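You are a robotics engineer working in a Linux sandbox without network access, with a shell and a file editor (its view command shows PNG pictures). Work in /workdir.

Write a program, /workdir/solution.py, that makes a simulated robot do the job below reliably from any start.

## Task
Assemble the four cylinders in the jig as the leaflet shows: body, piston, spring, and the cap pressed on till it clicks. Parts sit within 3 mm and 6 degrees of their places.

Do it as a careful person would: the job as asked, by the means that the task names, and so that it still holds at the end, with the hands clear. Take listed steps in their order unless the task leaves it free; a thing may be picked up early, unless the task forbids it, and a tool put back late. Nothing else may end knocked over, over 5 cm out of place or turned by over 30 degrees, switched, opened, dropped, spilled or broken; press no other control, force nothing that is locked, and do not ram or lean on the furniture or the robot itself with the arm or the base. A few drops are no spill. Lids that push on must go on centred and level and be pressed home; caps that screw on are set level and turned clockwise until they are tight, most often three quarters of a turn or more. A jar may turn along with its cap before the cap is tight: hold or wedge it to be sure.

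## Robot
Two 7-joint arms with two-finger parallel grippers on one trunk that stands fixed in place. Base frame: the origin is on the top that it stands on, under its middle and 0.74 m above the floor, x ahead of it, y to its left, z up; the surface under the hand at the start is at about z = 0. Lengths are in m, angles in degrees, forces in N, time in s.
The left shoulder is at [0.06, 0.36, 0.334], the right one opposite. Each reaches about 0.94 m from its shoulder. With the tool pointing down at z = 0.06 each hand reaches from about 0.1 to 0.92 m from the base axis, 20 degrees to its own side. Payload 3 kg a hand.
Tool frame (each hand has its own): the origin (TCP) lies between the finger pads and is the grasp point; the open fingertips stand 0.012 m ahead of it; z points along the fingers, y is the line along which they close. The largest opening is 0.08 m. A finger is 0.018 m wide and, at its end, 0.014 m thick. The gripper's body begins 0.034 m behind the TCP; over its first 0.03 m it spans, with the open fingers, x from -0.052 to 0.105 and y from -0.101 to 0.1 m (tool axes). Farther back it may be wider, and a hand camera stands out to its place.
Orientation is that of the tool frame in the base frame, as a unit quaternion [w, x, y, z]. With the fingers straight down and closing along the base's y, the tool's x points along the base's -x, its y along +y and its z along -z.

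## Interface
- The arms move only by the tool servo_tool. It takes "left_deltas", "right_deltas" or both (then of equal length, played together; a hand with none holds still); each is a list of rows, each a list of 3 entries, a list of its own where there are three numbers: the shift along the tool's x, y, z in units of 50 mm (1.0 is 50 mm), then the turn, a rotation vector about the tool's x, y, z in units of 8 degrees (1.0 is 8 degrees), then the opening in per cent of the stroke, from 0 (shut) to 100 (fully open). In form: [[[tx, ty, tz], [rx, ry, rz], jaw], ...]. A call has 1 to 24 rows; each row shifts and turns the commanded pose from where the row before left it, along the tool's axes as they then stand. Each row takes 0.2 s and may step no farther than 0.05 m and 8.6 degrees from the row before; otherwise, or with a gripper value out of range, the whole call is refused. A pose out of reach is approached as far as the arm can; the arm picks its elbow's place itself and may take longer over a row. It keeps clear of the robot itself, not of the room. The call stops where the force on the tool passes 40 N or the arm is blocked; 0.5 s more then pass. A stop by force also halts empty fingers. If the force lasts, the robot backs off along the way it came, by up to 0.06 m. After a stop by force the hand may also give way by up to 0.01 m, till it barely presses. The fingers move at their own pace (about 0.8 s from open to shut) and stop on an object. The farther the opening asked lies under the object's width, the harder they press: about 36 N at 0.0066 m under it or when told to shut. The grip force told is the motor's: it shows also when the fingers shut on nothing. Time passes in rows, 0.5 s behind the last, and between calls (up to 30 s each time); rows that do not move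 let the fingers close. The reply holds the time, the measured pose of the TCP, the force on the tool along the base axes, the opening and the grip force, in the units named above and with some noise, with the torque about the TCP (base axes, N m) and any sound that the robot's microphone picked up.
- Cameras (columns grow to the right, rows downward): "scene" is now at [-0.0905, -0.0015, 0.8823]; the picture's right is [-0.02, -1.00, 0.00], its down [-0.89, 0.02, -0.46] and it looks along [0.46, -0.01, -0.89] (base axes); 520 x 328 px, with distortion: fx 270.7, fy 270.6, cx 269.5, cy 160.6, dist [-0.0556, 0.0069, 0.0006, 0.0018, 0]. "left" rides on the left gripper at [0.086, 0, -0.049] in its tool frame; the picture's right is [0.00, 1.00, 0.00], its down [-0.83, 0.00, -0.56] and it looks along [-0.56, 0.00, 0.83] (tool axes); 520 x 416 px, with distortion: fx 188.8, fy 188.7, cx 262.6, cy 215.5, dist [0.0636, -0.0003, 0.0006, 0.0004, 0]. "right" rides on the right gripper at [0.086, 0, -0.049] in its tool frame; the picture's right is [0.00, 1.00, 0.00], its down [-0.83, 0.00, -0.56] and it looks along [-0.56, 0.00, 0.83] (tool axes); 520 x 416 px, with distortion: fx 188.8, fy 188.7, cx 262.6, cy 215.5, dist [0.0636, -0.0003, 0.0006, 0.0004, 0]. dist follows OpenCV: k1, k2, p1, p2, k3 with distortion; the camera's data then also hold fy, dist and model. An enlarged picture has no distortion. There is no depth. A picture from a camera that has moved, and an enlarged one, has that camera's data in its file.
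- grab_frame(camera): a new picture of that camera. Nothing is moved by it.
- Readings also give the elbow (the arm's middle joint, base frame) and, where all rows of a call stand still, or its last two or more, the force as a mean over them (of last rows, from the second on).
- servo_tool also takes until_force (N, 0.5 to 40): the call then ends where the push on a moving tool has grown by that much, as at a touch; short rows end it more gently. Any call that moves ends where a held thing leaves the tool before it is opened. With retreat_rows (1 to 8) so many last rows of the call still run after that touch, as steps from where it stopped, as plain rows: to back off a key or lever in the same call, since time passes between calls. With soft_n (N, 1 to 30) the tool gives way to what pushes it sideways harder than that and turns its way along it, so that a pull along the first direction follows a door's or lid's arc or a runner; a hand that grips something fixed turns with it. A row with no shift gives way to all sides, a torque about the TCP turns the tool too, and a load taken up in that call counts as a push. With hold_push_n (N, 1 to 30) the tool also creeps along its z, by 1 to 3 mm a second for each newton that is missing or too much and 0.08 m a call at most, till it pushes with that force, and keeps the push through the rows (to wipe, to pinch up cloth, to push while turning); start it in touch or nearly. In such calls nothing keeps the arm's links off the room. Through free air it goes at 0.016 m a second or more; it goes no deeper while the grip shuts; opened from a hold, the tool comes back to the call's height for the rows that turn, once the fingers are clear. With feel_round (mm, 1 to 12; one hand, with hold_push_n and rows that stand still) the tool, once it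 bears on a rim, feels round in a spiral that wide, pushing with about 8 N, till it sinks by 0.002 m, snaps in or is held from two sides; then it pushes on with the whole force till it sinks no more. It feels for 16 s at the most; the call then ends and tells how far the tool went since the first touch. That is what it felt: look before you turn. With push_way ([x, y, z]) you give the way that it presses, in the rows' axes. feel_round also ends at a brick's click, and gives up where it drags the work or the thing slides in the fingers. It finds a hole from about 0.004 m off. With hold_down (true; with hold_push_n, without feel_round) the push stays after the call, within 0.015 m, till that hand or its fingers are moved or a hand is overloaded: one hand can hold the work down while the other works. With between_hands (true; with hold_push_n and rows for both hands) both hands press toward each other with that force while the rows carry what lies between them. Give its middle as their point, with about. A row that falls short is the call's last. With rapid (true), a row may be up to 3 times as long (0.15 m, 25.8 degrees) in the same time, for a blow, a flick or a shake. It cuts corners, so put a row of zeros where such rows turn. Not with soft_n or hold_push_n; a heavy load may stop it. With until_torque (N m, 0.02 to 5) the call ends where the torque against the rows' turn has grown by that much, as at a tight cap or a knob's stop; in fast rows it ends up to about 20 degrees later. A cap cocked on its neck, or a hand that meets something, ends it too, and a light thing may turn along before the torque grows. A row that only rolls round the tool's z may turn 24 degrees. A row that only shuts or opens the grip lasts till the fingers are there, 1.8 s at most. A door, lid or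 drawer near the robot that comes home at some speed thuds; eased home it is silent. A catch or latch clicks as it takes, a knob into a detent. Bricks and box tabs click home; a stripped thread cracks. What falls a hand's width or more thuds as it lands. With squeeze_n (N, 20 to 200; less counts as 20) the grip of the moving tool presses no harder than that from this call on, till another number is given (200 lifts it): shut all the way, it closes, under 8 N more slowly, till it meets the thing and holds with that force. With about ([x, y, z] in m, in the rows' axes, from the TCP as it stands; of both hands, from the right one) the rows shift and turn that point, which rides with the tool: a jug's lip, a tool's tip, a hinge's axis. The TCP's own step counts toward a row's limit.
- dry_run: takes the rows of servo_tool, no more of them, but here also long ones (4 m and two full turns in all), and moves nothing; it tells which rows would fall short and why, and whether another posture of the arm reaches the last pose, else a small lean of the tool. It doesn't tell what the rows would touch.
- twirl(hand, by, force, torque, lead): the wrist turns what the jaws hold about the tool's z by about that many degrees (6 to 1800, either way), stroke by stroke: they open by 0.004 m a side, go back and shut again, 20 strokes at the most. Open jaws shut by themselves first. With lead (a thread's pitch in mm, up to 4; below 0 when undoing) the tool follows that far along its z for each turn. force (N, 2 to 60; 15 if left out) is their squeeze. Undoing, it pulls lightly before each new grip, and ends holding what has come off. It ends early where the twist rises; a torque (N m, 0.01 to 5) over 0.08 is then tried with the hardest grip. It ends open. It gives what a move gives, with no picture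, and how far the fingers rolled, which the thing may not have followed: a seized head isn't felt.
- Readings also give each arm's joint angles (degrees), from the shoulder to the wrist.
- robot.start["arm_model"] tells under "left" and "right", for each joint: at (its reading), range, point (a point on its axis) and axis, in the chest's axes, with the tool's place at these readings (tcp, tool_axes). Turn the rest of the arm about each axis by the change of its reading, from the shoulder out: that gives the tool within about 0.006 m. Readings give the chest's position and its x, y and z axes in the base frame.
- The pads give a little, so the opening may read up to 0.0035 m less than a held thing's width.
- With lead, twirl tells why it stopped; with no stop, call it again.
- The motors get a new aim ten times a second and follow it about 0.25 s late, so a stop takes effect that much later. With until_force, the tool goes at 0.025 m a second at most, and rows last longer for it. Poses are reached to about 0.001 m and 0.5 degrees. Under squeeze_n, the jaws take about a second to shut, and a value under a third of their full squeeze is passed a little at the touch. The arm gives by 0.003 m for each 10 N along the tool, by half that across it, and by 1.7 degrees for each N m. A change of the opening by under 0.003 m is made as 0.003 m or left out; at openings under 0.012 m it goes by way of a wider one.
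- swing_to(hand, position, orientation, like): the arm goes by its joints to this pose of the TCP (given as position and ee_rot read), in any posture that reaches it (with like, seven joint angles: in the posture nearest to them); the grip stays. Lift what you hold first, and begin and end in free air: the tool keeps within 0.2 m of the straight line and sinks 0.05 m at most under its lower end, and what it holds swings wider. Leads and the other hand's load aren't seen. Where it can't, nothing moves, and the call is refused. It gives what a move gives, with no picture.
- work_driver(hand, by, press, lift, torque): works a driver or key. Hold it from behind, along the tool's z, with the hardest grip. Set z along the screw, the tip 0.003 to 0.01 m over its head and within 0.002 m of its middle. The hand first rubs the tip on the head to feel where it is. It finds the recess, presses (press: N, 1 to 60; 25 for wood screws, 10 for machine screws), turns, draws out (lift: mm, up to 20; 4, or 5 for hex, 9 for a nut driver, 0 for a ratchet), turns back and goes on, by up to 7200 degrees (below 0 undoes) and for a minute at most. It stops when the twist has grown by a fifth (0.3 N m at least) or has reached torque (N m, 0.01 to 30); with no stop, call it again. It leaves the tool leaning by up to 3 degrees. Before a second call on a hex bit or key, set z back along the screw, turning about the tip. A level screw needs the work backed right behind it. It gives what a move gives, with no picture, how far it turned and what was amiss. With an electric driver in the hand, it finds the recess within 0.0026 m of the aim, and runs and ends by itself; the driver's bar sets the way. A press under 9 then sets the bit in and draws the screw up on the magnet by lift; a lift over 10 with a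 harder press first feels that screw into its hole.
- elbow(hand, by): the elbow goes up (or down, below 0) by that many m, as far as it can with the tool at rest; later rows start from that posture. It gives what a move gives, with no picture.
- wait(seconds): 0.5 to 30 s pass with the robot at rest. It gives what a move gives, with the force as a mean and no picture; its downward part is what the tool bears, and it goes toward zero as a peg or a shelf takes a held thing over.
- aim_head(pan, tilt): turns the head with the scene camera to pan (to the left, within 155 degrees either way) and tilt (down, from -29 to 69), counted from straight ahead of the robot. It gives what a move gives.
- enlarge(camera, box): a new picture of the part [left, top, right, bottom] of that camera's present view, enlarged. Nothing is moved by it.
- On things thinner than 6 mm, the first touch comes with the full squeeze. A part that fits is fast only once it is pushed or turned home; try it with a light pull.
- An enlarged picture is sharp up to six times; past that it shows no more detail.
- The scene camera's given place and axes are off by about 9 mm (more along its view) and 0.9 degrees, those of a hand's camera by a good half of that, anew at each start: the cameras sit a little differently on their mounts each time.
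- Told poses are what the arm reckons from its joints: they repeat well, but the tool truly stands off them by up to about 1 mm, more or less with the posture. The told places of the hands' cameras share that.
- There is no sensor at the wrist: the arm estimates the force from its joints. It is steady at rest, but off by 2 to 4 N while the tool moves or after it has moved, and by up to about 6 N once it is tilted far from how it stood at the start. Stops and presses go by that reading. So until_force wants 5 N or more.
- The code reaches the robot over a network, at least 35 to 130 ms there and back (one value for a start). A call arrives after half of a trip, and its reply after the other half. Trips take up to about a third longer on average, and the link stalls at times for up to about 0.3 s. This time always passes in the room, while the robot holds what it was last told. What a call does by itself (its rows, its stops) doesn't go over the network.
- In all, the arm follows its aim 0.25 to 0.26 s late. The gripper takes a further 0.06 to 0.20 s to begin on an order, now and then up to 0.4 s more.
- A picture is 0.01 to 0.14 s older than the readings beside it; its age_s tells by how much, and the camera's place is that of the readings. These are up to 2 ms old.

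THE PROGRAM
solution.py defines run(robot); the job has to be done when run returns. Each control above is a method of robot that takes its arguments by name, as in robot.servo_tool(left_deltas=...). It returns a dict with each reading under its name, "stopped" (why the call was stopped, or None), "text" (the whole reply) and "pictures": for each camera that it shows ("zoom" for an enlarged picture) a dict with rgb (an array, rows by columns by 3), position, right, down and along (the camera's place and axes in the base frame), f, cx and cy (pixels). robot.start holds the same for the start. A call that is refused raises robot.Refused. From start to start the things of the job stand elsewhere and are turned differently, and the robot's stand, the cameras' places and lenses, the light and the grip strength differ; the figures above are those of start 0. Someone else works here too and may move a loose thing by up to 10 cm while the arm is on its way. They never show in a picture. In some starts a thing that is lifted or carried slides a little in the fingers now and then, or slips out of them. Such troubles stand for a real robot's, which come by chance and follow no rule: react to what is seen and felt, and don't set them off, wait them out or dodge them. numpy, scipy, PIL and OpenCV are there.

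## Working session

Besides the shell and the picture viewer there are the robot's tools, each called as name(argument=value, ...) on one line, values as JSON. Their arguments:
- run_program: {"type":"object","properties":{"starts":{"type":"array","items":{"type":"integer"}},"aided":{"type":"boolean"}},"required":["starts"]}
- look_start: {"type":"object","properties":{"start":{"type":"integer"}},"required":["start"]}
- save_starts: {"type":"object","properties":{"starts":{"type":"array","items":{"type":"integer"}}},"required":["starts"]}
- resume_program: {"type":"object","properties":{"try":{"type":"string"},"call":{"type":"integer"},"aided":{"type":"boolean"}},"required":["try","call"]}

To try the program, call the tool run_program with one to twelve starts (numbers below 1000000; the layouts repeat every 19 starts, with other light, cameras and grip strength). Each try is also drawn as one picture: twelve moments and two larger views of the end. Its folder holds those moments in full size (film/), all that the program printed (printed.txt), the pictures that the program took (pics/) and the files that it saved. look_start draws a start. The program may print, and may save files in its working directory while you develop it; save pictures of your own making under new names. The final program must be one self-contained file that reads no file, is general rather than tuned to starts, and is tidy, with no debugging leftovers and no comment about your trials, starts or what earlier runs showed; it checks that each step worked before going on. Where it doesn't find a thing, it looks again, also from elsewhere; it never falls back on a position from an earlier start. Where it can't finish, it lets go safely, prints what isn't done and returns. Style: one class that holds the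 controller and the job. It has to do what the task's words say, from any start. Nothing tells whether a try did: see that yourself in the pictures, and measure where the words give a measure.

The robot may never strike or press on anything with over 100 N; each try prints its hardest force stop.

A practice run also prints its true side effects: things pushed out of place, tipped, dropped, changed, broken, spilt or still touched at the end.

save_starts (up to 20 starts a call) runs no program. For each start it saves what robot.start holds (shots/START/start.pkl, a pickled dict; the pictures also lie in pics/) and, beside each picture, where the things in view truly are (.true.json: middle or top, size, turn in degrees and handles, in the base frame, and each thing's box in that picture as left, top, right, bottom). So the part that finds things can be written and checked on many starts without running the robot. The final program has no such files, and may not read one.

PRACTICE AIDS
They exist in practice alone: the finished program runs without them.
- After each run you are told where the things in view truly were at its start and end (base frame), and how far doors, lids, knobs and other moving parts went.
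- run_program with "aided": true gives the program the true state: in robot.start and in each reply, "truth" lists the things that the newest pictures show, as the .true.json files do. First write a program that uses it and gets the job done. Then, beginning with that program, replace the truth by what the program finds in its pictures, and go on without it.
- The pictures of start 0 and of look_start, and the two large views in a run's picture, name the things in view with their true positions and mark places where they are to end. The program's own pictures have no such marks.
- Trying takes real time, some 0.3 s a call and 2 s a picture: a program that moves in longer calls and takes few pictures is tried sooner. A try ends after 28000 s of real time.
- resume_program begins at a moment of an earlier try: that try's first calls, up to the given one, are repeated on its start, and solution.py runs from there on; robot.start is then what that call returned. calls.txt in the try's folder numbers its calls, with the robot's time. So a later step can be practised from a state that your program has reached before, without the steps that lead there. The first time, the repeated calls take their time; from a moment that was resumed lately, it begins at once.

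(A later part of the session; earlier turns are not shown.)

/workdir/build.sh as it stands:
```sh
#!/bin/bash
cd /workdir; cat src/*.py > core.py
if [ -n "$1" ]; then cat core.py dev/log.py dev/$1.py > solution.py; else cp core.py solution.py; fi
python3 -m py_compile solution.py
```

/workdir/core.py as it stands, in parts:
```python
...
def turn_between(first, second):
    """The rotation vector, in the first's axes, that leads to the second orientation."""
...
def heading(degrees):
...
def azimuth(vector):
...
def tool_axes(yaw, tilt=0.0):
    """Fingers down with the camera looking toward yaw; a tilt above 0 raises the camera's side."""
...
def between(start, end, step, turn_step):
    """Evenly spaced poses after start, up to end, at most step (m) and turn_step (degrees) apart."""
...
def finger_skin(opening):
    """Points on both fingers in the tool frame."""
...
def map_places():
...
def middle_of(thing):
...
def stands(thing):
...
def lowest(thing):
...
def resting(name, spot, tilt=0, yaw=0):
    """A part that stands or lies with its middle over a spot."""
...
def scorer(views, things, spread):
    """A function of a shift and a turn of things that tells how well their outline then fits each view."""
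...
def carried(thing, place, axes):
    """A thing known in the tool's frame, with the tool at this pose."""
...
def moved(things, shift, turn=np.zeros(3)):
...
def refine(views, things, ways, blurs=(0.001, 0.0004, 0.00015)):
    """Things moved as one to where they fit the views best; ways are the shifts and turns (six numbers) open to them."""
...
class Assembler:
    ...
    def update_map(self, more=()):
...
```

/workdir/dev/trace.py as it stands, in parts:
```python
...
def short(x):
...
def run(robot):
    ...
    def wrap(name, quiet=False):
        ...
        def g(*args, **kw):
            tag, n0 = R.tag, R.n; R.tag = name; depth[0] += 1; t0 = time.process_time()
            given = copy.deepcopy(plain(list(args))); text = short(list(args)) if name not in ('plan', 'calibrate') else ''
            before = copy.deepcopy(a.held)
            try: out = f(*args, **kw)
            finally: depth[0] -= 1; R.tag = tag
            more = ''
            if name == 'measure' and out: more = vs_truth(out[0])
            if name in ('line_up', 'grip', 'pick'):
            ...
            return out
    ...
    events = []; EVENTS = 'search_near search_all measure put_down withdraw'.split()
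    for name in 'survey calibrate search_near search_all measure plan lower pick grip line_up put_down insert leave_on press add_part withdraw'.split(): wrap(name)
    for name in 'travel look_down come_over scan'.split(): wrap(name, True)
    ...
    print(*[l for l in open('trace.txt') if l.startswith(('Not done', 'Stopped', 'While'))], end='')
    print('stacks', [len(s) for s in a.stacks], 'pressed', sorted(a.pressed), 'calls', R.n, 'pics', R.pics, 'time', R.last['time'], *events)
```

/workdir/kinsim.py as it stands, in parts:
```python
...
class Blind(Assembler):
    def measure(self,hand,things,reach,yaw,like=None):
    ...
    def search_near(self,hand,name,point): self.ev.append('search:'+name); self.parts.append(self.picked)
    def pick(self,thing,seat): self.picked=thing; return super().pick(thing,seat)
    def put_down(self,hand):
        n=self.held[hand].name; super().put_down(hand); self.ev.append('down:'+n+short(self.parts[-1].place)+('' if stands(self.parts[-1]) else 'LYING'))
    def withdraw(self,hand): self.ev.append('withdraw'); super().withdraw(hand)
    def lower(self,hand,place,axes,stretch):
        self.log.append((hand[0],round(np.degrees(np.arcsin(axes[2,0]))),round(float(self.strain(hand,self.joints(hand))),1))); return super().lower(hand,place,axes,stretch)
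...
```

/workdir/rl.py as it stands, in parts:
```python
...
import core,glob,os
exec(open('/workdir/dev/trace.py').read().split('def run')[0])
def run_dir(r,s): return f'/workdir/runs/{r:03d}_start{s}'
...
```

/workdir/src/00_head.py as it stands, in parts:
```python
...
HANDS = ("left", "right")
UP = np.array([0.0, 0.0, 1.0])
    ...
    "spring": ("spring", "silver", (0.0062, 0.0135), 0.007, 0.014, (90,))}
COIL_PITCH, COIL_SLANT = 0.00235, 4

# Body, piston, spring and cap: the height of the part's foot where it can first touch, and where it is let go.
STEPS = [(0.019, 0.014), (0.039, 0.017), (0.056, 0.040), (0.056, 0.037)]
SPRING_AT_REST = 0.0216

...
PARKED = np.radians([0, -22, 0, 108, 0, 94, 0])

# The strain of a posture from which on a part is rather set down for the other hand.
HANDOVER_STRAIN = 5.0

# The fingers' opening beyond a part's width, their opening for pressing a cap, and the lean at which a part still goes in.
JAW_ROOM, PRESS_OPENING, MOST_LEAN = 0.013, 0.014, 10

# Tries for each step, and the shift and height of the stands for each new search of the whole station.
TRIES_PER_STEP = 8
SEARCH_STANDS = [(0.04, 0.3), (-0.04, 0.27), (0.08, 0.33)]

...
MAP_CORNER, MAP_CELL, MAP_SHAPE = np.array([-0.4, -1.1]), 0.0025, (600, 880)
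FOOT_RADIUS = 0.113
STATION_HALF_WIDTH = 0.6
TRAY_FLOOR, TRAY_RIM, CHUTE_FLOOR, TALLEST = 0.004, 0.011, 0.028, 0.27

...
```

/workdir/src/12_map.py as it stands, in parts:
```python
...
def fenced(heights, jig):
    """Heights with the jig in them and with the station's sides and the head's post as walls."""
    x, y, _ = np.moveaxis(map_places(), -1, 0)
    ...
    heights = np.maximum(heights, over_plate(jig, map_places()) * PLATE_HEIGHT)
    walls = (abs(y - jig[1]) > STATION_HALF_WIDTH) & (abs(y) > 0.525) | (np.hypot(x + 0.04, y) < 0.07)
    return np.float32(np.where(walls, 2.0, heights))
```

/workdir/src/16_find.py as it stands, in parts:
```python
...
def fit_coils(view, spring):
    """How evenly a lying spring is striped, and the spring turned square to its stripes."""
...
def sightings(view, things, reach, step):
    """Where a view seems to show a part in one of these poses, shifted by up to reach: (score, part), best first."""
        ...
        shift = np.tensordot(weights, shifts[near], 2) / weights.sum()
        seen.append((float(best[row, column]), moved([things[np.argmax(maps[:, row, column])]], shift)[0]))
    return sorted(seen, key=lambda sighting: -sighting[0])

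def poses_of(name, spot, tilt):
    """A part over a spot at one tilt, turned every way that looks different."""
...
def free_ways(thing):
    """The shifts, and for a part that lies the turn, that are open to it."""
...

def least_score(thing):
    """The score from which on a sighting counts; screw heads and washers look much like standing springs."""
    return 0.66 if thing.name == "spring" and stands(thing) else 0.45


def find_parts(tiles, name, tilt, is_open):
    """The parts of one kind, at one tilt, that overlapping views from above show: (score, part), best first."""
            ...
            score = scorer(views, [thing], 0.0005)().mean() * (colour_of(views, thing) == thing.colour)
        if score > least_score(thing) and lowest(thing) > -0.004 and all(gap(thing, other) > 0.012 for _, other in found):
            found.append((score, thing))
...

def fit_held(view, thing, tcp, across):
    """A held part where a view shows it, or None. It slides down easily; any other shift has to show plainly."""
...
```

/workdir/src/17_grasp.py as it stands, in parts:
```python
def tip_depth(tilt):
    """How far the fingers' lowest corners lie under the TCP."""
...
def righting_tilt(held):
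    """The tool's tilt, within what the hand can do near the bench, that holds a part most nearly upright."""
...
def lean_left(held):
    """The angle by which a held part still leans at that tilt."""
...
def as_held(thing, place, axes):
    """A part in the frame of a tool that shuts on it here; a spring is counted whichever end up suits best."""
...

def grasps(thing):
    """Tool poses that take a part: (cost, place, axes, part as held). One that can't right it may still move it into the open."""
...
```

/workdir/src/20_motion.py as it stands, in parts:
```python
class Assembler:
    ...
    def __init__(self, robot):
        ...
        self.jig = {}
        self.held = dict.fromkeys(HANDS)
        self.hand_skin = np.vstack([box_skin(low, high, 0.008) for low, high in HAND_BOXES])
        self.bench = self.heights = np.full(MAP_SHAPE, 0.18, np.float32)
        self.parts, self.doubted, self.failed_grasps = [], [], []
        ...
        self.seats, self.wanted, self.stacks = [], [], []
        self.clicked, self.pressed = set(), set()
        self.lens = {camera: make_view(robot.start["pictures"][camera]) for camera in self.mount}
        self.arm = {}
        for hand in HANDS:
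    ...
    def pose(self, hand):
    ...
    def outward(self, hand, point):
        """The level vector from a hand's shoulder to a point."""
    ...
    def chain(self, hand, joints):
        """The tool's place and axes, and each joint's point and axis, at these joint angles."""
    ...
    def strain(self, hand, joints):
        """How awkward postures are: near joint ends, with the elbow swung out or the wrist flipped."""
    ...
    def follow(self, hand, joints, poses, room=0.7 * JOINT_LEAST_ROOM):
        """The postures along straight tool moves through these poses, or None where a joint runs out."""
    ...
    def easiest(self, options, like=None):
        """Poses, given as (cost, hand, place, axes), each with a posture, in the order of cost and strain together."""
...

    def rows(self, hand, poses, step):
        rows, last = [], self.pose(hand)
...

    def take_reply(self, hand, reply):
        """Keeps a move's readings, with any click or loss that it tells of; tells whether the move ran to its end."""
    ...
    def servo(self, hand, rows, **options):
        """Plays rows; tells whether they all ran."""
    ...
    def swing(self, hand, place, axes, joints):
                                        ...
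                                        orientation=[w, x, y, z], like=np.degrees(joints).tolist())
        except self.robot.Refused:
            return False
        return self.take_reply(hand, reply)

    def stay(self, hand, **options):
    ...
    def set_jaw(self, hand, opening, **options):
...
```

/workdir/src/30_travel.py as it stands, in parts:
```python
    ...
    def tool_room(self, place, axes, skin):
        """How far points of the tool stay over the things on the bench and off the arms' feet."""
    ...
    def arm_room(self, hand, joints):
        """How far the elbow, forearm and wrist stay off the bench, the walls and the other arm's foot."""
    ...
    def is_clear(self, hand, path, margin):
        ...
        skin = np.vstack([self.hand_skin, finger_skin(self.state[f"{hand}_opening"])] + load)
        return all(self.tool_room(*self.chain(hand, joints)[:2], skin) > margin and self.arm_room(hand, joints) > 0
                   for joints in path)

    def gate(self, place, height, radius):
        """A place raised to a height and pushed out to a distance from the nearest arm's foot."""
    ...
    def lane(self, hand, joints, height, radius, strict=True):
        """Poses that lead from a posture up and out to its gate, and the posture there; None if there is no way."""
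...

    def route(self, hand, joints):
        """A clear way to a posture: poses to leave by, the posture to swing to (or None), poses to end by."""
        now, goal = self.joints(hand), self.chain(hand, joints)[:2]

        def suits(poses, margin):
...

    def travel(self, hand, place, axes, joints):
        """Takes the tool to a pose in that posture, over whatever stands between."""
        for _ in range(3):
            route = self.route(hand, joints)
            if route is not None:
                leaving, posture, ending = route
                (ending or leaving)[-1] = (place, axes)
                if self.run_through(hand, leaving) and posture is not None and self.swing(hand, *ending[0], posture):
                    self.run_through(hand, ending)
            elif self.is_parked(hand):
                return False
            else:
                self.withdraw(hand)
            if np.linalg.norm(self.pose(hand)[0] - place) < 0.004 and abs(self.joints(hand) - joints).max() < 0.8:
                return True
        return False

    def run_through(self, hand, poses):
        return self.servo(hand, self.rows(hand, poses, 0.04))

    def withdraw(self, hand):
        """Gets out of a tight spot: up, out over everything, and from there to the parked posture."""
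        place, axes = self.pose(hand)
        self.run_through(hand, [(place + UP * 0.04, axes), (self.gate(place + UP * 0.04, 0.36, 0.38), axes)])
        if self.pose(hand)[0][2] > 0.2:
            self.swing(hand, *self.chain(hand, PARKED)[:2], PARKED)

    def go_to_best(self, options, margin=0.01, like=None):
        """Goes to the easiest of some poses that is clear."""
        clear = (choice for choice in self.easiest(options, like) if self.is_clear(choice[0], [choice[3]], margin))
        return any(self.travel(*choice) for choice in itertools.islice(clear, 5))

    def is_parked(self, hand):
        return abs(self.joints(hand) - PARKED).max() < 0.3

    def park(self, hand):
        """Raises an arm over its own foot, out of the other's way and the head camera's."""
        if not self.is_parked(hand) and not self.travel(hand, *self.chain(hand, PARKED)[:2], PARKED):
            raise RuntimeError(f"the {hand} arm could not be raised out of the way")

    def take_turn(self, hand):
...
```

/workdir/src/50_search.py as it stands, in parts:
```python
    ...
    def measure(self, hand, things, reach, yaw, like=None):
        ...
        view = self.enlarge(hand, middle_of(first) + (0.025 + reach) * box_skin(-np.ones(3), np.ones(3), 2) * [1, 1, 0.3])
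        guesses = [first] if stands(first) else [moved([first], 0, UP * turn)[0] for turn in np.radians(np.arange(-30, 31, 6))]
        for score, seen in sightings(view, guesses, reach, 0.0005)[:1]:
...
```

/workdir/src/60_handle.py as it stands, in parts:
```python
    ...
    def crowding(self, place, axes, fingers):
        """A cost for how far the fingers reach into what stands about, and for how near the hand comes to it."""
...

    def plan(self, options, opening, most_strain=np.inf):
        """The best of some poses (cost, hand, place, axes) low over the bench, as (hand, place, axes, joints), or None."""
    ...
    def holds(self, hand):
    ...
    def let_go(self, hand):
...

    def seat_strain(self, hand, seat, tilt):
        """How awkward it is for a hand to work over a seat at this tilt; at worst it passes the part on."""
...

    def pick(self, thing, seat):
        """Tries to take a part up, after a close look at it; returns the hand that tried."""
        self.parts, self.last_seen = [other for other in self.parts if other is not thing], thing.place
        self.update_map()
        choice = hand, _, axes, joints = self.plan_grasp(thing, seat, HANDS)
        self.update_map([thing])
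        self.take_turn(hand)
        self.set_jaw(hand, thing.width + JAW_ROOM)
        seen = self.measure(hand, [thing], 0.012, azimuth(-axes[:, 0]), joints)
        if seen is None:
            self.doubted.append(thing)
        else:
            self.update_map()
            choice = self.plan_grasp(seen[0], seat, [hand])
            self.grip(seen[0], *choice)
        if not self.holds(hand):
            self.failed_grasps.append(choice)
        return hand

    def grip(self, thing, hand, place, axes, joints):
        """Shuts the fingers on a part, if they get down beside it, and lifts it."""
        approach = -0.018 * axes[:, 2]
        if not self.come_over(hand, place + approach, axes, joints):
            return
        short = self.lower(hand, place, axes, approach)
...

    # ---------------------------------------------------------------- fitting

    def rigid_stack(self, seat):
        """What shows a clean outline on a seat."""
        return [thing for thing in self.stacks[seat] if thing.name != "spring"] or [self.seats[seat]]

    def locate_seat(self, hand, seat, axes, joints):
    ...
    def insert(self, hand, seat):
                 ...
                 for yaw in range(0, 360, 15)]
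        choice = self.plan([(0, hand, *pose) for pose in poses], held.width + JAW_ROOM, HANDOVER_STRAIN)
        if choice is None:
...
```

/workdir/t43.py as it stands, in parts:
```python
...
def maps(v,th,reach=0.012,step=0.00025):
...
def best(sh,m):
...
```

```bash
cd /workdir && python3 - <<'E'
def sub(f,old,new):
    s=open(f).read(); assert s.count(old)==1,(f,old,s.count(old)); open(f,'w').write(s.replace(old,new))
# head
sub('src/00_head.py','''# The strain of a posture from which on a part is rather set down for the other hand.
HANDOVER_STRAIN = 5.0
''','''# The strain of a posture up to which a part is fitted, and what it counts to set a part down for a new grasp instead.
MOST_STRAIN, REGRASP_COST = 3.0, 6.0
''')
sub('src/00_head.py','STATION_HALF_WIDTH = 0.6\n','STATION_HALF_WIDTH, WALL_BEHIND_STRIP = 0.6, 0.485\n')
sub('src/00_head.py','COIL_PITCH, COIL_SLANT = 0.00235, 4\n','''COIL_PITCH, COIL_SLANT = 0.00235, 4

# The score from which on a sighting counts: in a search, and at a close look.
SEARCH_SCORE, CLOSE_SCORE = 0.45, 0.32
''')
# map
sub('src/12_map.py','''"""Heights with the jig in them and with the station's sides and the head's post as walls."""''','''"""Heights with the jig in them and with the station's sides, its back and the head's post as walls."""''')
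sub('src/12_map.py','''(abs(y) > 0.525) | (np.hypot(x + 0.04, y) < 0.07)''','''(abs(y) > 0.525) | (x > jig[0] + WALL_BEHIND_STRIP) | (np.hypot(x + 0.04, y) < 0.07)''')
# find
sub('src/16_find.py','''        seen.append((float(best[row, column]), moved([things[np.argmax(maps[:, row, column])]], shift)[0]))
''','''        score, thing = float(best[row, column]), moved([things[np.argmax(maps[:, row, column])]], shift)[0]
        if is_spring and not stands(thing):
            evenness, thing = fit_coils(view, thing)
            score = np.sqrt(score * evenness)
        seen.append((score, thing))
''')
sub('src/16_find.py','''def least_score(thing):
    """The score from which on a sighting counts; screw heads and washers look much like standing springs."""
    return 0.66 if thing.name == "spring" and stands(thing) else 0.45


''','')
sub('src/16_find.py','score > least_score(thing) and','score > SEARCH_SCORE and')
sub('src/16_find.py','''def fit_held(''','''def fit_spring(view, spring, reach):
    """A spring where a close view shows it, standing or lying, or None."""
    floor = np.append(middle_of(spring)[:2], lowest(spring))
    seen = [sighting for tilt in (0, 90) for sighting in sightings(view, poses_of("spring", floor, tilt), reach, 0.0005)]
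    score, spring = max(seen, key=lambda sighting: sighting[0], default=(0, None))
    return [spring] if score > CLOSE_SCORE else None


def fit_rigid(view, things, reach):
    """Things that stand on each other where a close view shows them, or None."""
    first = things[0]
    guesses = [first] if stands(first) else [moved([first], 0, UP * turn)[0] for turn in np.radians(np.arange(-30, 31, 6))]
    for _, seen in sightings(view, guesses, reach, 0.0005)[:1]:
        things = refine([view], [seen] + moved(things, seen.place - first.place)[1:], np.delete(free_ways(first), 2, 0))
        if scorer([view], things, 0.0004)()[0] > 0.4:
            return things
    return None


def fit_held(''')
s=open('src/50_search.py').read()
i=s.index('        guesses = [first] if stands(first)')
s=s[:i]+'''        return fit_spring(view, first, reach) if first.name == "spring" else fit_rigid(view, things, reach)
'''
open('src/50_search.py','w').write(s)
# grasp
s=open('src/17_grasp.py').read()
i=s.index('def grasps(')
s=s[:i]+'''def lowest_tcp(tilt):
    """How near to the bench the TCP may come at a tilt."""
    return max(tip_depth(tilt) + 0.0015, 0.02 * (tilt > 42))


def setting_height(held):
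    """The TCP's height at which a held part, as upright as it can be held, touches the bench."""
    return -lowest(carried(held, np.zeros(3), tool_axes(0, righting_tilt(held))))


def grasps(thing):
    """Tool poses that take a part: (cost, place, axes, part as held). One that can't right it may still move it into the open."""
    grip = thing.place + thing.axis * thing.grip
    tips = max(grip[2] - 0.006, lowest(thing) + 0.0015)
    nudges = [(0, 0), (0, 0.004), (-0.003, 0), (0.003, 0)] + [(-0.007, 0), (0.007, 0)] * (not stands(thing))
    for turn, tilt, (shift, lift) in itertools.product(range(0, 360, 15), (0, -10, -20, 15, 30, 42), nudges):
        yaw = azimuth(thing.axis) + turn
        place, axes = np.append(grip[:2], tips + tip_depth(tilt) + lift) + heading(yaw) * shift, tool_axes(yaw, tilt)
        askew, off_middle = abs(axes[:, 1] @ thing.axis), abs((grip - place) @ axes[:, 0])
        if (askew < 0.3 or askew > 0.99 and thing.name == "spring") and off_middle < 0.0088:
            held = as_held(thing, place, axes)
            fall = max(lowest_tcp(righting_tilt(held)) - setting_height(held), 0)
            cost = abs(tilt) / 30 + min(max(lean_left(held) - 22, 0) / 4, 8) + 3 * askew * (askew < 0.3) + 600 * fall
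            yield cost + 250 * abs(shift) + (250 if stands(thing) else 600) * lift, place, axes, held
'''
open('src/17_grasp.py','w').write(s)
E
./build.sh trace; cat > t46.py <<'E'
from rl import *
for name,tilt in (('spring',90),('spring',0),('silver piston',103),('black piston',108),('red body',90),('red body',180),('cap',180),('cap',0),('black piston',0)):
    th=resting(name,np.zeros(3),tilt,0); G=sorted(grasps(th),key=lambda g:g[0]); print(name,tilt,len(G))
    seen=set()
    for c,p,R,h in G:
        k=short(R).split('tilt')[1]
        if k not in seen and len(seen)<3:
            seen.add(k); print('   ',round(c,2),short(p),short(R),'grip in tool',short(h.place+h.axis*h.grip),'lean',round(lean_left(h)),'tilt',round(righting_tilt(h)),'set',round(setting_height(h),4))
E
python3 t46.py
```

```text
spring 90 248
    3.15 [3.0, 0.0, 16.4] R(yaw 0 tilt 42) grip in tool [-4.1, 0.0, 9.0] lean 26 tilt -22 set 0.0162
    3.37 [7.0, -0.0, 15.9] R(yaw 180 tilt -20) grip in tool [-3.5, 0.0, 10.7] lean 24 tilt 46 set 0.0192
    5.13 [7.0, -0.0, 14.9] R(yaw 180 tilt -10) grip in tool [-5.5, -0.0, 9.0] lean 34 tilt 46 set 0.0199
spring 0 552
    0.0 [0.0, 0.0, 13.5] R(yaw 0 tilt 0) grip in tool [0.0, 0.0, 6.5] lean 0 tilt 0 set 0.0135
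    0.33 [0.0, 0.0, 14.9] R(yaw 0 tilt -10) grip in tool [1.4, 0.0, 7.8] lean 0 tilt -10 set 0.0149
    0.5 [0.0, 0.0, 15.4] R(yaw 0 tilt 15) grip in tool [-2.2, 0.0, 8.1] lean 0 tilt 15 set 0.0154
silver piston 103 180
    4.42 [12.2, 0.0, 15.9] R(yaw 180 tilt -20) grip in tool [3.7, 0.0, 10.2] lean 37 tilt 46 set 0.0366
    5.65 [12.2, 0.0, 16.4] R(yaw 0 tilt 42) grip in tool [-7.6, 0.0, 8.5] lean 39 tilt -22 set 0.0369
    6.58 [12.2, 0.0, 14.9] R(yaw 180 tilt -10) grip in tool [1.7, 0.0, 9.7] lean 47 tilt 46 set 0.0355
black piston 108 180
    5.67 [11.9, 0.0, 15.9] R(yaw 180 tilt -20) grip in tool [3.6, -0.0, 9.9] lean 42 tilt 46 set 0.0375
    6.9 [11.9, 0.0, 16.4] R(yaw 0 tilt 42) grip in tool [-7.4, 0.0, 8.3] lean 44 tilt -22 set 0.0377
    7.83 [11.9, 0.0, 14.9] R(yaw 180 tilt -10) grip in tool [1.7, -0.0, 9.4] lean 52 tilt 46 set 0.0363
red body 90 192
    1.17 [9.5, 0.0, 28.4] R(yaw 180 tilt -20) grip in tool [2.9, 0.0, 7.9] lean 24 tilt 46 set 0.0314
    2.4 [9.5, 0.0, 28.9] R(yaw 0 tilt 42) grip in tool [-6.0, 0.0, 6.6] lean 26 tilt -22 set 0.0322
    3.33 [9.5, 0.0, 27.4] R(yaw 180 tilt -10) grip in tool [1.3, -0.0, 7.3] lean 34 tilt 46 set 0.0333
red body 180 648
    8.0 [0.0, 0.0, 13.5] R(yaw 0 tilt 0) grip in tool [0.0, 0.0, 10.5] lean 158 tilt -22 set 0.0198
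    8.33 [0.0, 0.0, 14.9] R(yaw 0 tilt -10) grip in tool [2.1, 0.0, 11.7] lean 124 tilt 46 set 0.0246
    8.5 [0.0, 0.0, 15.4] R(yaw 0 tilt 15) grip in tool [-3.2, 0.0, 12.0] lean 143 tilt -22 set 0.024
cap 180 624
    8.0 [0.0, 0.0, 13.5] R(yaw 0 tilt 0) grip in tool [0.0, 0.0, 12.0] lean 158 tilt -22 set 0.0197
    8.33 [0.0, 0.0, 14.9] R(yaw 0 tilt -10) grip in tool [2.3, 0.0, 13.2] lean 124 tilt 46 set 0.0246
    8.5 [0.0, 0.0, 15.4] R(yaw 0 tilt 15) grip in tool [-3.6, 0.0, 13.4] lean 143 tilt -22 set 0.0239
cap 0 576
    0.0 [0.0, 0.0, 16.5] R(yaw 0 tilt 0) grip in tool [0.0, 0.0, 6.0] lean 0 tilt 0 set 0.0165
    0.33 [0.0, 0.0, 17.9] R(yaw 0 tilt -10) grip in tool [1.3, 0.0, 7.3] lean 0 tilt -10 set 0.0179
    0.5 [0.0, 0.0, 18.4] R(yaw 0 tilt 15) grip in tool [-2.0, 0.0, 7.7] lean 0 tilt 15 set 0.0184
black piston 0 576
    0.0 [0.0, 0.0, 38.0] R(yaw 0 tilt 0) grip in tool [0.0, 0.0, 6.0] lean 0 tilt 0 set 0.038
    0.33 [0.0, 0.0, 39.4] R(yaw 0 tilt -10) grip in tool [1.3, 0.0, 7.3] lean 0 tilt -10 set 0.0394
    0.5 [0.0, 0.0, 39.9] R(yaw 0 tilt 15) grip in tool [-2.0, 0.0, 7.7] lean 0 tilt 15 set 0.0399
```

```bash
cd /workdir && python3 - <<'E'
def sub(f,old,new):
    s=open(f).read(); assert s.count(old)==1,(f,old,s.count(old)); open(f,'w').write(s.replace(old,new))
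def cut(f,a,b,new):
    s=open(f).read(); i=s.index(a); j=s.index(b,i); open(f,'w').write(s[:i]+new+s[j:])
f='src/20_motion.py'
sub(f,'''        self.held = dict.fromkeys(HANDS)
''','''        self.held = dict.fromkeys(HANDS)
        self.bumps = {hand: [] for hand in HANDS}
''')
sub(f,'''        self.clicked, self.pressed = set(), set()
''','''        self.clicked, self.pressed = set(), set()
        self.seat_cost = functools.cache(self.seat_cost)
''')
cut(f,'    def rows(self','    def take_reply','''    def trail(self, hand, poses, step):
        """The tool's pose and all the steps from there through these poses."""
        trail = [self.pose(hand)]
        for end in poses:
            trail += between(trail[-1], end, step, 8)
        return trail

    def rows(self, hand, poses, step):
        return [[((place - last) @ last_axes / 0.05).tolist(), (np.degrees(turn_between(last_axes, axes)) / 8).tolist(), self.jaw[hand]]
                for (last, last_axes), (place, axes) in itertools.pairwise(self.trail(hand, poses, step))]

''')
f='src/30_travel.py'
sub(f,'''        return all(self.tool_room(*self.chain(hand, joints)[:2], skin) > margin and self.arm_room(hand, joints) > 0
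                   for joints in path)
''','''        return all(self.tool_room(*self.chain(hand, joints)[:2], skin) > margin and self.arm_room(hand, joints) > 0
                   and all(abs(joints - bump).max() > 0.15 for bump in self.bumps[hand]) for joints in path)
''')
sub(f,'''    def route(self, hand, joints):
        """A clear way to a posture: poses to leave by, the posture to swing to (or None), poses to end by."""
        now, goal = self.joints(hand), self.chain(hand, joints)[:2]
''','''    def route(self, hand, now, joints):
        """A clear way between two postures: poses to leave by, the posture to swing to (or None), poses to end by."""
        goal = self.chain(hand, joints)[:2]
''')
cut(f,'    def travel(self','    def go_to_best','''    def travel(self, hand, place, axes, joints):
        """Takes the tool to a pose in that posture, over whatever stands between."""
        bumps = len(self.bumps[hand])
        for _ in range(3):
            route = self.route(hand, self.joints(hand), joints)
            if route is not None:
                leaving, posture, ending = route
                (ending or leaving)[-1] = (place, axes)
                if self.run_through(hand, leaving) and posture is not None and self.swing_through(hand, *ending[0], posture):
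                    self.run_through(hand, ending)
            elif self.is_parked(hand) or not self.route(hand, PARKED, joints):
                return False
            else:
                self.withdraw(hand)
            if np.linalg.norm(self.pose(hand)[0] - place) < 0.004 and abs(self.joints(hand) - joints).max() < 0.8:
                return True
            if len(self.bumps[hand]) > bumps:
                break
        return False

    def has_bumped(self, hand):
        """Whether the last move met something; that posture is shunned from then on."""
        bumped = re.search("blocked|passed its limit", str(self.state["stopped"]))
        if bumped:
            self.bumps[hand].append(self.joints(hand))
        return bool(bumped)

    def run_through(self, hand, poses):
        """Follows poses; an arm that meets something goes a little way back as it came."""
        trail = self.trail(hand, poses, 0.04)
        if self.servo(hand, self.rows(hand, poses, 0.04)):
            return True
        if self.has_bumped(hand):
            place, axes = self.pose(hand)
            nearest = np.argmin([np.linalg.norm(np.r_[place - step[0], 0.3 * turn_between(axes, step[1])]) for step in trail])
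            self.servo(hand, self.rows(hand, trail[max(nearest - 3, 0):max(nearest, 1)][::-1], 0.03))
        return False

    def swing_through(self, hand, place, axes, joints):
        """Swings to a posture; an arm that meets something swings back."""
        start = (*self.pose(hand), self.joints(hand))
        if self.swing(hand, place, axes, joints):
            return True
        if self.has_bumped(hand):
            self.swing(hand, *start)
        return False

    def withdraw(self, hand):
        """Gets out of a tight spot: up, out over everything, and from there to the parked posture."""
        place, axes = self.pose(hand)
        self.run_through(hand, [(place + UP * 0.04, axes), (self.gate(place + UP * 0.04, 0.36, 0.38), axes)])
        if self.pose(hand)[0][2] > 0.2:
            self.swing_through(hand, *self.chain(hand, PARKED)[:2], PARKED)

''')
sub('src/20_motion.py','''        except self.robot.Refused:
            return False
''','''        except self.robot.Refused:
            self.state = dict(self.state, stopped=None)
            return False
''')
f='src/60_handle.py'
cut(f,'    def plan(self','    def lower(','''    def plan(self, options, opening, approach=0.0, most_strain=np.inf):
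        """The best of some poses (cost, hand, place, axes) low over the bench, as (hand, place, axes, joints), or None."""
        fingers = finger_skin(opening)
        options = [(cost + self.crowding(place, axes, fingers) + 0.6 * self.is_parked(hand), hand, place, axes)
                   for cost, hand, place, axes in options]
        for hand, place, axes, joints in itertools.islice(self.easiest(options), 200):
            if self.strain(hand, joints) < most_strain and self.arm_room(hand, joints) > 0:
                hover = self.hover_over(hand, place - approach * axes[:, 2], axes, joints)
                if hover and self.route(hand, PARKED, hover[2]):
                    return hand, place, axes, joints
        return None

    def hover_over(self, hand, place, axes, joints):
        """The lowest clear pose over this one from which there is a way up, as (place, axes, joints), or None."""
        for rise in (0.02, 0.035, 0.05, 0.07, 0.1, 0.14):
            path = self.follow(hand, joints, [(place + UP * rise, axes)])
            if path and self.is_clear(hand, path[-1:], 0.01) and self.lane(hand, path[-1], 0.15, 0):
                return place + UP * rise, axes, path[-1]
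        return None

    def come_over(self, hand, place, axes, joints):
        hover = self.hover_over(hand, place, axes, joints)
        return hover is not None and self.travel(hand, *hover)

''')
cut(f,'    def seat_strain(','    def pick(','''    def seat_cost(self, hand, seat, tilt):
        """How awkward it is for a hand to work over a seat at this tilt; at worst it sets the part down again."""
        options = [(0, hand, self.seats[seat].place + UP * 0.04, tool_axes(yaw, tilt)) for yaw in range(0, 360, 30)]
        choice = self.plan(options, PRESS_OPENING, most_strain=MOST_STRAIN - 0.5)
        return REGRASP_COST if choice is None else self.strain(hand, choice[3])

    def plan_grasp(self, thing, seat, hands):
        """The grasp that suits both the part's place and its seat, or None; one like those that failed comes last."""
        options = []
        for (cost, place, axes, held), hand in itertools.product(grasps(thing), hands):
            cost += self.seat_cost(hand, seat, round(righting_tilt(held))) if lean_left(held) < MOST_LEAN else REGRASP_COST
            cost += sum(1 + 2 * (np.trace(axes.T @ failed[2]) > 2.5) for failed in self.failed_grasps
                        if failed[0] == hand and np.linalg.norm(failed[1] - place) < 0.02)
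            options.append((cost, hand, place, axes))
        return self.plan(options, thing.width + JAW_ROOM, APPROACH)

''')
cut(f,'    def pick(','    def grip(','''    def pick(self, thing, seat):
        """Tries to take a part up, after a close look at it; returns the hand that tried."""
        self.parts, self.last_seen = [other for other in self.parts if other is not thing], thing.place
        self.update_map()
        choice = self.plan_grasp(thing, seat, HANDS)
        if choice is None:
            self.doubted.append(thing)
            return min(HANDS, key=self.is_parked)
        hand, _, axes, joints = choice
        self.update_map([thing])
        self.take_turn(hand)
        self.set_jaw(hand, thing.width + JAW_ROOM)
        seen = self.measure(hand, [thing], 0.018, azimuth(-axes[:, 0]), joints)
        if seen is None:
            self.doubted.append(thing)
        else:
            self.update_map()
            choice = self.plan_grasp(seen[0], seat, [hand]) or choice
            self.grip(seen[0], *choice)
        if not self.holds(hand):
            self.failed_grasps.append(choice)
        return hand

''')
sub(f,'approach = -0.018 * axes[:, 2]','approach = -APPROACH * axes[:, 2]')
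sub('src/00_head.py','''JAW_ROOM, PRESS_OPENING, MOST_LEAN = 0.013, 0.014, 10
''','''JAW_ROOM, PRESS_OPENING, MOST_LEAN = 0.013, 0.014, 10

# The last stretch of the way to a grasp, which runs along the fingers.
APPROACH = 0.018
''')
cut(f,'    def put_down(','    # ---------------------------------------------------------------- fitting','''    def bare_spots(self, hand):
        """Spots of bare bench around the jig, with room about them and in good reach of both arms: (cost, spot), best first."""
        room = ndimage.distance_transform_edt(self.heights < 0.001)[::8, ::8].ravel() * MAP_CELL
        spots = map_places()[::8, ::8].reshape(-1, 3)
        costs = 5 * np.linalg.norm(spots - self.pose(hand)[0], axis=1) - 80 * np.minimum(room, 0.05) + 20 * (room < 0.025)
        costs += 9 * ((spots[:, 0] < 0.15) | (spots[:, 0] > self.jig[hand][0] + 0.26))
        costs += sum(15 * np.maximum(abs(np.linalg.norm(self.outward(arm, spots), axis=1) - 0.56) - 0.18, 0) for arm in HANDS)
        return [(costs[k] - costs.min(), spots[k]) for k in np.argsort(costs)[:120:2]]

    def put_down(self, hand):
        """Sets the held part on bare bench, as nearly upright as can be, and lists it there."""
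        held, tilt = self.held[hand], righting_tilt(self.held[hand])
        height = max(setting_height(held) - 0.001, lowest_tcp(tilt))
        for _ in range(3):
            choice = self.plan([(cost, hand, spot + UP * height, tool_axes(yaw, tilt)) for cost, spot in self.bare_spots(hand)
                                for yaw in range(0, 360, 30)], held.width + JAW_ROOM)
            if choice and self.come_over(*choice):
                break
        else:
            raise RuntimeError(f"there is no room to set a {held.name} down")
        self.lower(*choice[:3], UP * 0.012)
        if self.holds(hand):
            thing = carried(held, *self.pose(hand))
            self.parts.append(resting(thing.name, middle_of(thing) * [1, 1, 0], 90 * (not stands(thing)), azimuth(thing.axis)))
        self.let_go(hand)
        self.rise(hand, 0.04)
        self.update_map()

''')
sub(f,'''        return [thing for thing in self.stacks[seat] if thing.name != "spring"] or [self.seats[seat]]
''','''        return self.stacks[seat][3:] or self.stacks[seat][:2] or [self.seats[seat]]
''')
sub(f,'held.width + JAW_ROOM, HANDOVER_STRAIN)','held.width + JAW_ROOM, most_strain=MOST_STRAIN)')
E
python3 --version; ./build.sh trace; (python3 kinsim.py 0,0 2 5 8 12 > /tmp/k1.txt & python3 kinsim.py 0,0 0 1 9 4 > /tmp/k2.txt; wait); cat /tmp/k1.txt /tmp/k2.txt
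```

```text
Python 3.13.15
2 (0.0, 0.0) [4, 4, 4, 4] 4 calls 325 swings 20 q4 164 maxstrain 2.1 tilts [-20, -20, -20, -20, -20, 15, 15, 15, 15, 30, 30, 30, 30, 30, 30, 30, 30, 30, 30, 42, 42, 42, 42, 46] [] down:spring[520.0, 94.8, 0.0] 37s
5 (0.0, 0.0) [4, 4, 4, 4] 4 calls 316 swings 14 q4 162 maxstrain 0.7 tilts [-22, -20, -10, -10, 15, 15, 15, 15, 15, 15, 30, 30, 42, 46] [] down:spring[464.2, -152.7, 0.0] down:spring[485.2, -160.0, 0.0] slant0.2:cap 29s
8 (0.0, 0.0) [4, 4, 4, 4] 4 calls 298 swings 10 q4 166 maxstrain 1.4 tilts [-22, -10, -10, 15, 15, 15, 15, 15, 15, 15, 15, 42, 42, 42] [] slant0.2:spring down:spring[506.2, -83.6, 0.0] slant0.2:spring 25s
12 (0.0, 0.0) [4, 4, 4, 4] 4 calls 279 swings 6 q4 169 maxstrain 1.0 tilts [-20, -20, -10, -10, -10, -10, 15, 15, 15, 15, 30, 30, 30, 30, 30, 30, 42, 42] [] slant0.2:black piston 28s
0 (0.0, 0.0) [4, 4, 4, 4] 4 calls 300 swings 9 q4 161 maxstrain 0.4 tilts [-10, -10, -10, -10, -10, -10, -10, 15, 15, 15, 15, 15, 15, 15, 15, 30, 30, 30, 30, 42, 42, 46] [] down:spring[438.7, -122.3, 0.0] slant0.2:cap 27s
1 (0.0, 0.0) [4, 4, 4, 4] 4 calls 301 swings 8 q4 169 maxstrain 2.6 tilts [-22, -20, -20, -20, -10, -10, 15, 15, 15, 15, 15, 15, 15, 15, 30, 30, 30, 30, 42, 42, 42, 46] [] slant0.2:spring down:spring[176.4, 6.2, 0.0] down:spring[500.0, -234.8, 0.0] slant0.2:cap 30s
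9 (0.0, 0.0) [4, 4, 4, 4] 4 calls 306 swings 13 q4 170 maxstrain 1.3 tilts [-20, -20, -20, -20, -10, -10, -10, -10, 30, 30, 30, 30, 30, 30, 42, 42] [] slant0.2:spring down:cap[440.0, 40.0, 0.0] 33s
4 (0.0, 0.0) [4, 4, 4, 4] 4 calls 278 swings 7 q4 164 maxstrain 1.0 tilts [-20, -20, 15, 15, 15, 15, 15, 15, 30, 30, 42, 42] [] slant0.2:red body slant0.2:black body slant0.2:cap 24s
```

```bash
cd /workdir && python3 - <<'E'
def cut(f,a,b,new):
    s=open(f).read(); i=s.index(a); j=s.index(b,i); open(f,'w').write(s[:i]+new+s[j:])
f='src/60_handle.py'
cut(f,'    def pick(','    def grip(','''    def pick(self, thing, seat):
        """Tries to take a part up, after a close look at it; returns the hand that tried."""
        self.parts, self.last_seen = [other for other in self.parts if other is not thing], thing.place
        self.update_map()
        choice = self.plan_grasp(thing, seat, HANDS)
        if choice is None:
            self.doubted.append(thing)
            return min(HANDS, key=self.is_parked)
        hand, _, axes, joints = choice
        self.update_map([thing])
        self.take_turn(hand)
        self.set_jaw(hand, thing.width + JAW_ROOM)
        seen = self.measure(hand, [thing], 0.018, azimuth(-axes[:, 0]), joints)
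        self.update_map()
        exact = seen and self.plan_grasp(seen[0], seat, [hand])
        if exact:
            self.grip(seen[0], *exact)
        else:
            self.doubted.append(thing)
        if not self.holds(hand):
            self.failed_grasps.append(exact or choice)
            self.update_map([thing])
        return hand

''')
s=open('dev/trace.py').read()
s=s.replace("for name in 'survey calibrate search_near search_all measure plan lower pick","for name in 'survey calibrate search_near search_all measure plan_grasp lower pick")
s=s.replace("if name not in ('plan', 'calibrate')","if name not in ('plan_grasp', 'calibrate')")
s=s.replace("'time', R.last['time'], *events)","'time', R.last['time'], 'bumps', sum(map(len, a.bumps.values())), *events)")
open('dev/trace.py','w').write(s)
E
./build.sh trace
```

```text
(no output)
```

run_program(starts=[2,5,8,1], aided=true)

```text
start 2: the program ran to its end; ended at 1545 s after 1128 calls; force stops 0; side effects: none; picture: runs/021_start2/film.png
truly, at the start (base frame, m): black cylinder body middle [0.368, -0.02, 0.041], turned -90.0 degrees; small silver piston middle [0.428, -0.44, 0.024], turned -89.0 degrees; red cylinder body middle [0.405, 0.117, 0.017], turned -91.0 degrees; large black piston middle [0.308, -0.442, 0.024], turned -89.0 degrees; silver cylinder body middle [0.261, 0.119, 0.017], turned -91.0 degrees; large black piston middle [0.488, -0.44, 0.024], turned -89.0 degrees; return spring middle [0.483, -0.168, 0.007], turned 33.0 degrees; black cylinder body middle [0.333, 0.118, 0.017], turned -91.0 degrees; small silver piston middle [0.368, -0.441, 0.024], turned -89.0 degrees; return spring middle [0.507, -0.661, 0.007], turned 70.0 degrees; blue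 end cap middle [0.232, -0.559, 0.01], turned -98.0 degrees; blue end cap middle [0.299, -0.568, 0.01], turned -98.0 degrees; blue end cap middle [0.367, -0.577, 0.01], turned -98.0 degrees; blue end cap middle [0.434, -0.586, 0.01], turned -98.0 degrees; leaflet middle [0.648, -0.296, 0.133], turned -91.0 degrees; long green tray middle [0.398, -0.441, 0.005], turned -89.0 degrees
truly, at the end (base frame, m): black cylinder body middle [0.298, -0.118, 0.027], turned -105.0 degrees; small silver piston middle [0.299, -0.322, 0.037], turned -89.0 degrees; return spring middle [0.298, -0.257, 0.042], turned -130.0 degrees; red cylinder body middle [0.298, -0.186, 0.027], turned -136.0 degrees; large black piston middle [0.298, -0.186, 0.037], turned -29.0 degrees; silver cylinder body middle [0.298, -0.255, 0.027], turned -136.0 degrees; large black piston middle [0.298, -0.255, 0.037], turned -31.0 degrees; black cylinder body middle [0.298, -0.322, 0.027], turned -31.0 degrees; small silver piston middle [0.297, -0.118, 0.037], turned -28.0 degrees; return spring middle [0.298, -0.257, 0.029], turned 128.0 degrees; blue end cap middle [0.298, -0.119, 0.043], turned 7.0 degrees; blue end cap middle [0.298, -0.186, 0.043], turned -36.0 degrees; blue end cap middle [0.261, -0.021, 0.006], turned -114.0 degrees; blue end cap middle [0.434, -0.586, 0.01], turned -98.0 degrees
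Not done: cylinder 3 from the left lacks cap.
 Not done: cylinder 4 from the left lacks spring, cap.
stacks [4, 4, 3, 2] pressed [0, 1] calls 1128 pics 356 time 1545.1 bumps 0 insert@242 put_down@250 search_near@309 search_near@384 put_down@413 search_all@440 search_all@522 search_all@606 insert@761 put_down@794 insert@808 put_down@841 insert@854 put_down@887 insert@900 put_down@933 insert@946 put_down@981 insert@994 put_down@1028 insert@1041 put_down@1075 insert@1088 put_down@1121

start 5: the program ran to its end; ended at 941 s after 610 calls; force stops 0; side effects: none; picture: runs/021_start5/film.png
truly, at the start (base frame, m): black cylinder body middle [0.388, 0.181, 0.043], turned 93.0 degrees; small silver piston middle [0.404, -0.262, 0.024], turned -90.0 degrees; red cylinder body middle [0.469, 0.305, 0.017], turned -80.0 degrees; large black piston middle [0.284, -0.261, 0.024], turned -90.0 degrees; return spring middle [0.484, -0.006, 0.007], turned 131.0 degrees; silver cylinder body middle [0.327, 0.28, 0.017], turned -80.0 degrees; large black piston middle [0.464, -0.262, 0.024], turned -90.0 degrees; return spring middle [0.575, -0.365, 0.007], turned 88.0 degrees; black cylinder body middle [0.398, 0.292, 0.017], turned -80.0 degrees; small silver piston middle [0.344, -0.261, 0.024], turned -90.0 degrees; blue end cap middle [0.316, -0.39, 0.01], turned -89.0 degrees; blue end cap middle [0.384, -0.389, 0.01], turned -89.0 degrees; blue end cap middle [0.452, -0.387, 0.01], turned -89.0 degrees; blue end cap middle [0.52, -0.386, 0.01], turned -89.0 degrees; leaflet middle [0.642, -0.08, 0.133], turned -90.0 degrees; pressure gauge middle [0.473, 0.437, 0.027], turned -90.0 degrees
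truly, at the end (base frame, m): black cylinder body middle [0.298, 0.082, 0.027], turned 106.0 degrees; small silver piston middle [0.297, -0.122, 0.037], turned -135.0 degrees; red cylinder body middle [0.298, 0.014, 0.027], turned -5.0 degrees; large black piston middle [0.298, 0.014, 0.037], turned -65.0 degrees; return spring middle [0.297, 0.014, 0.029], turned 121.0 degrees; silver cylinder body middle [0.299, -0.054, 0.027], turned -95.0 degrees; large black piston middle [0.299, -0.054, 0.037], turned -120.0 degrees; return spring middle [0.296, -0.123, 0.029], turned -8.0 degrees; black cylinder body middle [0.297, -0.122, 0.027], turned -140.0 degrees; small silver piston middle [0.298, 0.082, 0.037], turned -45.0 degrees; return spring middle [0.298, -0.053, 0.029], turned -81.0 degrees; blue end cap middle [0.298, 0.082, 0.043], turned 76.0 degrees; blue end cap middle [0.298, 0.014, 0.043], turned -164.0 degrees; blue end cap middle [0.299, -0.054, 0.043], turned 45.0 degrees; blue end cap middle [0.297, -0.122, 0.043], turned -29.0 degrees
stacks [4, 4, 4, 4] pressed [0, 1, 2, 3] calls 610 pics 146 time 941.0 bumps 0 search_near@218 put_down@336 put_down@377 insert@492 put_down@531

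start 8: the program ran to its end; ended at 1411 s after 1056 calls; force stops 0; side effects: none; picture: runs/021_start8/film.png
truly, at the start (base frame, m): black cylinder body middle [0.368, 0.23, 0.041], turned -90.0 degrees; small silver piston middle [0.427, -0.205, 0.024], turned -94.0 degrees; red cylinder body middle [0.431, 0.363, 0.017], turned -95.0 degrees; large black piston middle [0.307, -0.196, 0.024], turned -94.0 degrees; return spring middle [0.486, 0.268, 0.011], turned 65.0 degrees; silver cylinder body middle [0.287, 0.376, 0.017], turned -95.0 degrees; large black piston middle [0.486, -0.21, 0.024], turned -94.0 degrees; return spring middle [0.418, 0.146, 0.007], turned -122.0 degrees; black cylinder body middle [0.359, 0.369, 0.017], turned -95.0 degrees; small silver piston middle [0.367, -0.201, 0.024], turned -94.0 degrees; return spring middle [0.37, -0.061, 0.007], turned -100.0 degrees; blue end cap middle [0.271, -0.335, 0.01], turned -101.0 degrees; blue end cap middle [0.338, -0.348, 0.01], turned -101.0 degrees; blue end cap middle [0.405, -0.361, 0.01], turned -101.0 degrees; blue end cap middle [0.472, -0.373, 0.01], turned -101.0 degrees; leaflet middle [0.642, -0.03, 0.133], turned -90.0 degrees
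truly, at the end (base frame, m): black cylinder body middle [0.297, 0.132, 0.027], turned -75.0 degrees; small silver piston middle [0.298, -0.073, 0.037], turned -94.0 degrees; red cylinder body middle [0.299, 0.064, 0.027], turned -98.0 degrees; large black piston middle [0.299, 0.064, 0.037], turned -70.0 degrees; return spring middle [0.298, -0.006, 0.029], turned 24.0 degrees; silver cylinder body middle [0.297, -0.004, 0.027], turned -125.0 degrees; large black piston middle [0.297, -0.005, 0.037], turned -59.0 degrees; black cylinder body middle [0.298, -0.073, 0.027], turned -5.0 degrees; small silver piston middle [0.297, 0.133, 0.037], turned -50.0 degrees; return spring middle [0.296, -0.006, 0.042], turned -5.0 degrees; blue end cap middle [0.297, 0.132, 0.042], turned -101.0 degrees; blue end cap middle [0.299, 0.064, 0.043], turned -86.0 degrees; blue end cap middle [0.181, 0.0, 0.006], turned 17.0 degrees; blue end cap middle [0.47, -0.375, 0.01], turned -101.0 degrees
Not done: cylinder 3 from the left lacks cap.
 Not done: cylinder 4 from the left lacks spring, cap.
stacks [4, 4, 3, 2] pressed [0, 1] calls 1056 pics 346 time 1410.6 bumps 0 search_near@332 put_down@363 search_all@392 search_all@471 search_all@553 search_near@717 insert@734 put_down@767 insert@780 put_down@814 insert@827 put_down@860 insert@875 put_down@908 insert@921 put_down@954 insert@969 put_down@1002 insert@1015 put_down@1049

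start 1: the program ran to its end; ended at 923 s after 554 calls; force stops 0; side effects: none; picture: runs/021_start1/film.png
truly, at the start (base frame, m): black cylinder body middle [0.368, 0.28, 0.041], turned -90.0 degrees; small silver piston middle [0.357, -0.155, 0.024], turned -89.0 degrees; red cylinder body middle [0.533, 0.422, 0.017], turned -74.0 degrees; large black piston middle [0.237, -0.157, 0.024], turned -89.0 degrees; return spring middle [0.515, 0.034, 0.007], turned 80.0 degrees; silver cylinder body middle [0.394, 0.382, 0.017], turned -74.0 degrees; large black piston middle [0.417, -0.154, 0.024], turned -89.0 degrees; black cylinder body middle [0.463, 0.402, 0.017], turned -74.0 degrees; small silver piston middle [0.297, -0.156, 0.024], turned -89.0 degrees; blue end cap middle [0.184, -0.272, 0.01], turned -92.0 degrees; blue end cap middle [0.252, -0.275, 0.01], turned -92.0 degrees; blue end cap middle [0.319, -0.278, 0.01], turned -92.0 degrees; blue end cap middle [0.387, -0.281, 0.01], turned -92.0 degrees; leaflet middle [0.649, 0.011, 0.133], turned -89.0 degrees; pressure gauge middle [0.473, 0.537, 0.027], turned -90.0 degrees; green air coupling middle [0.473, 0.593, 0.027], turned -90.0 degrees
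truly, at the end (base frame, m): black cylinder body middle [0.298, 0.182, 0.027], turned -104.0 degrees; small silver piston middle [0.297, -0.022, 0.037], turned -74.0 degrees; red cylinder body middle [0.298, 0.114, 0.027], turned -150.0 degrees; large black piston middle [0.298, 0.114, 0.037], turned -74.0 degrees; silver cylinder body middle [0.298, 0.046, 0.027], turned -119.0 degrees; large black piston middle [0.299, 0.046, 0.037], turned -119.0 degrees; return spring middle [0.298, 0.046, 0.029], turned -82.0 degrees; black cylinder body middle [0.297, -0.022, 0.027], turned -166.0 degrees; return spring middle [0.297, -0.023, 0.029], turned -68.0 degrees; blue end cap middle [0.298, 0.046, 0.042], turned -155.0 degrees; blue end cap middle [0.298, 0.183, 0.043], turned -77.0 degrees; blue end cap middle [0.298, 0.114, 0.042], turned 127.0 degrees; blue end cap middle [0.297, -0.022, 0.042], turned -106.0 degrees
stacks [4, 4, 4, 4] pressed [0, 1, 2, 3] calls 554 pics 137 time 922.7 bumps 0 put_down@320 put_down@357 search_near@432
```

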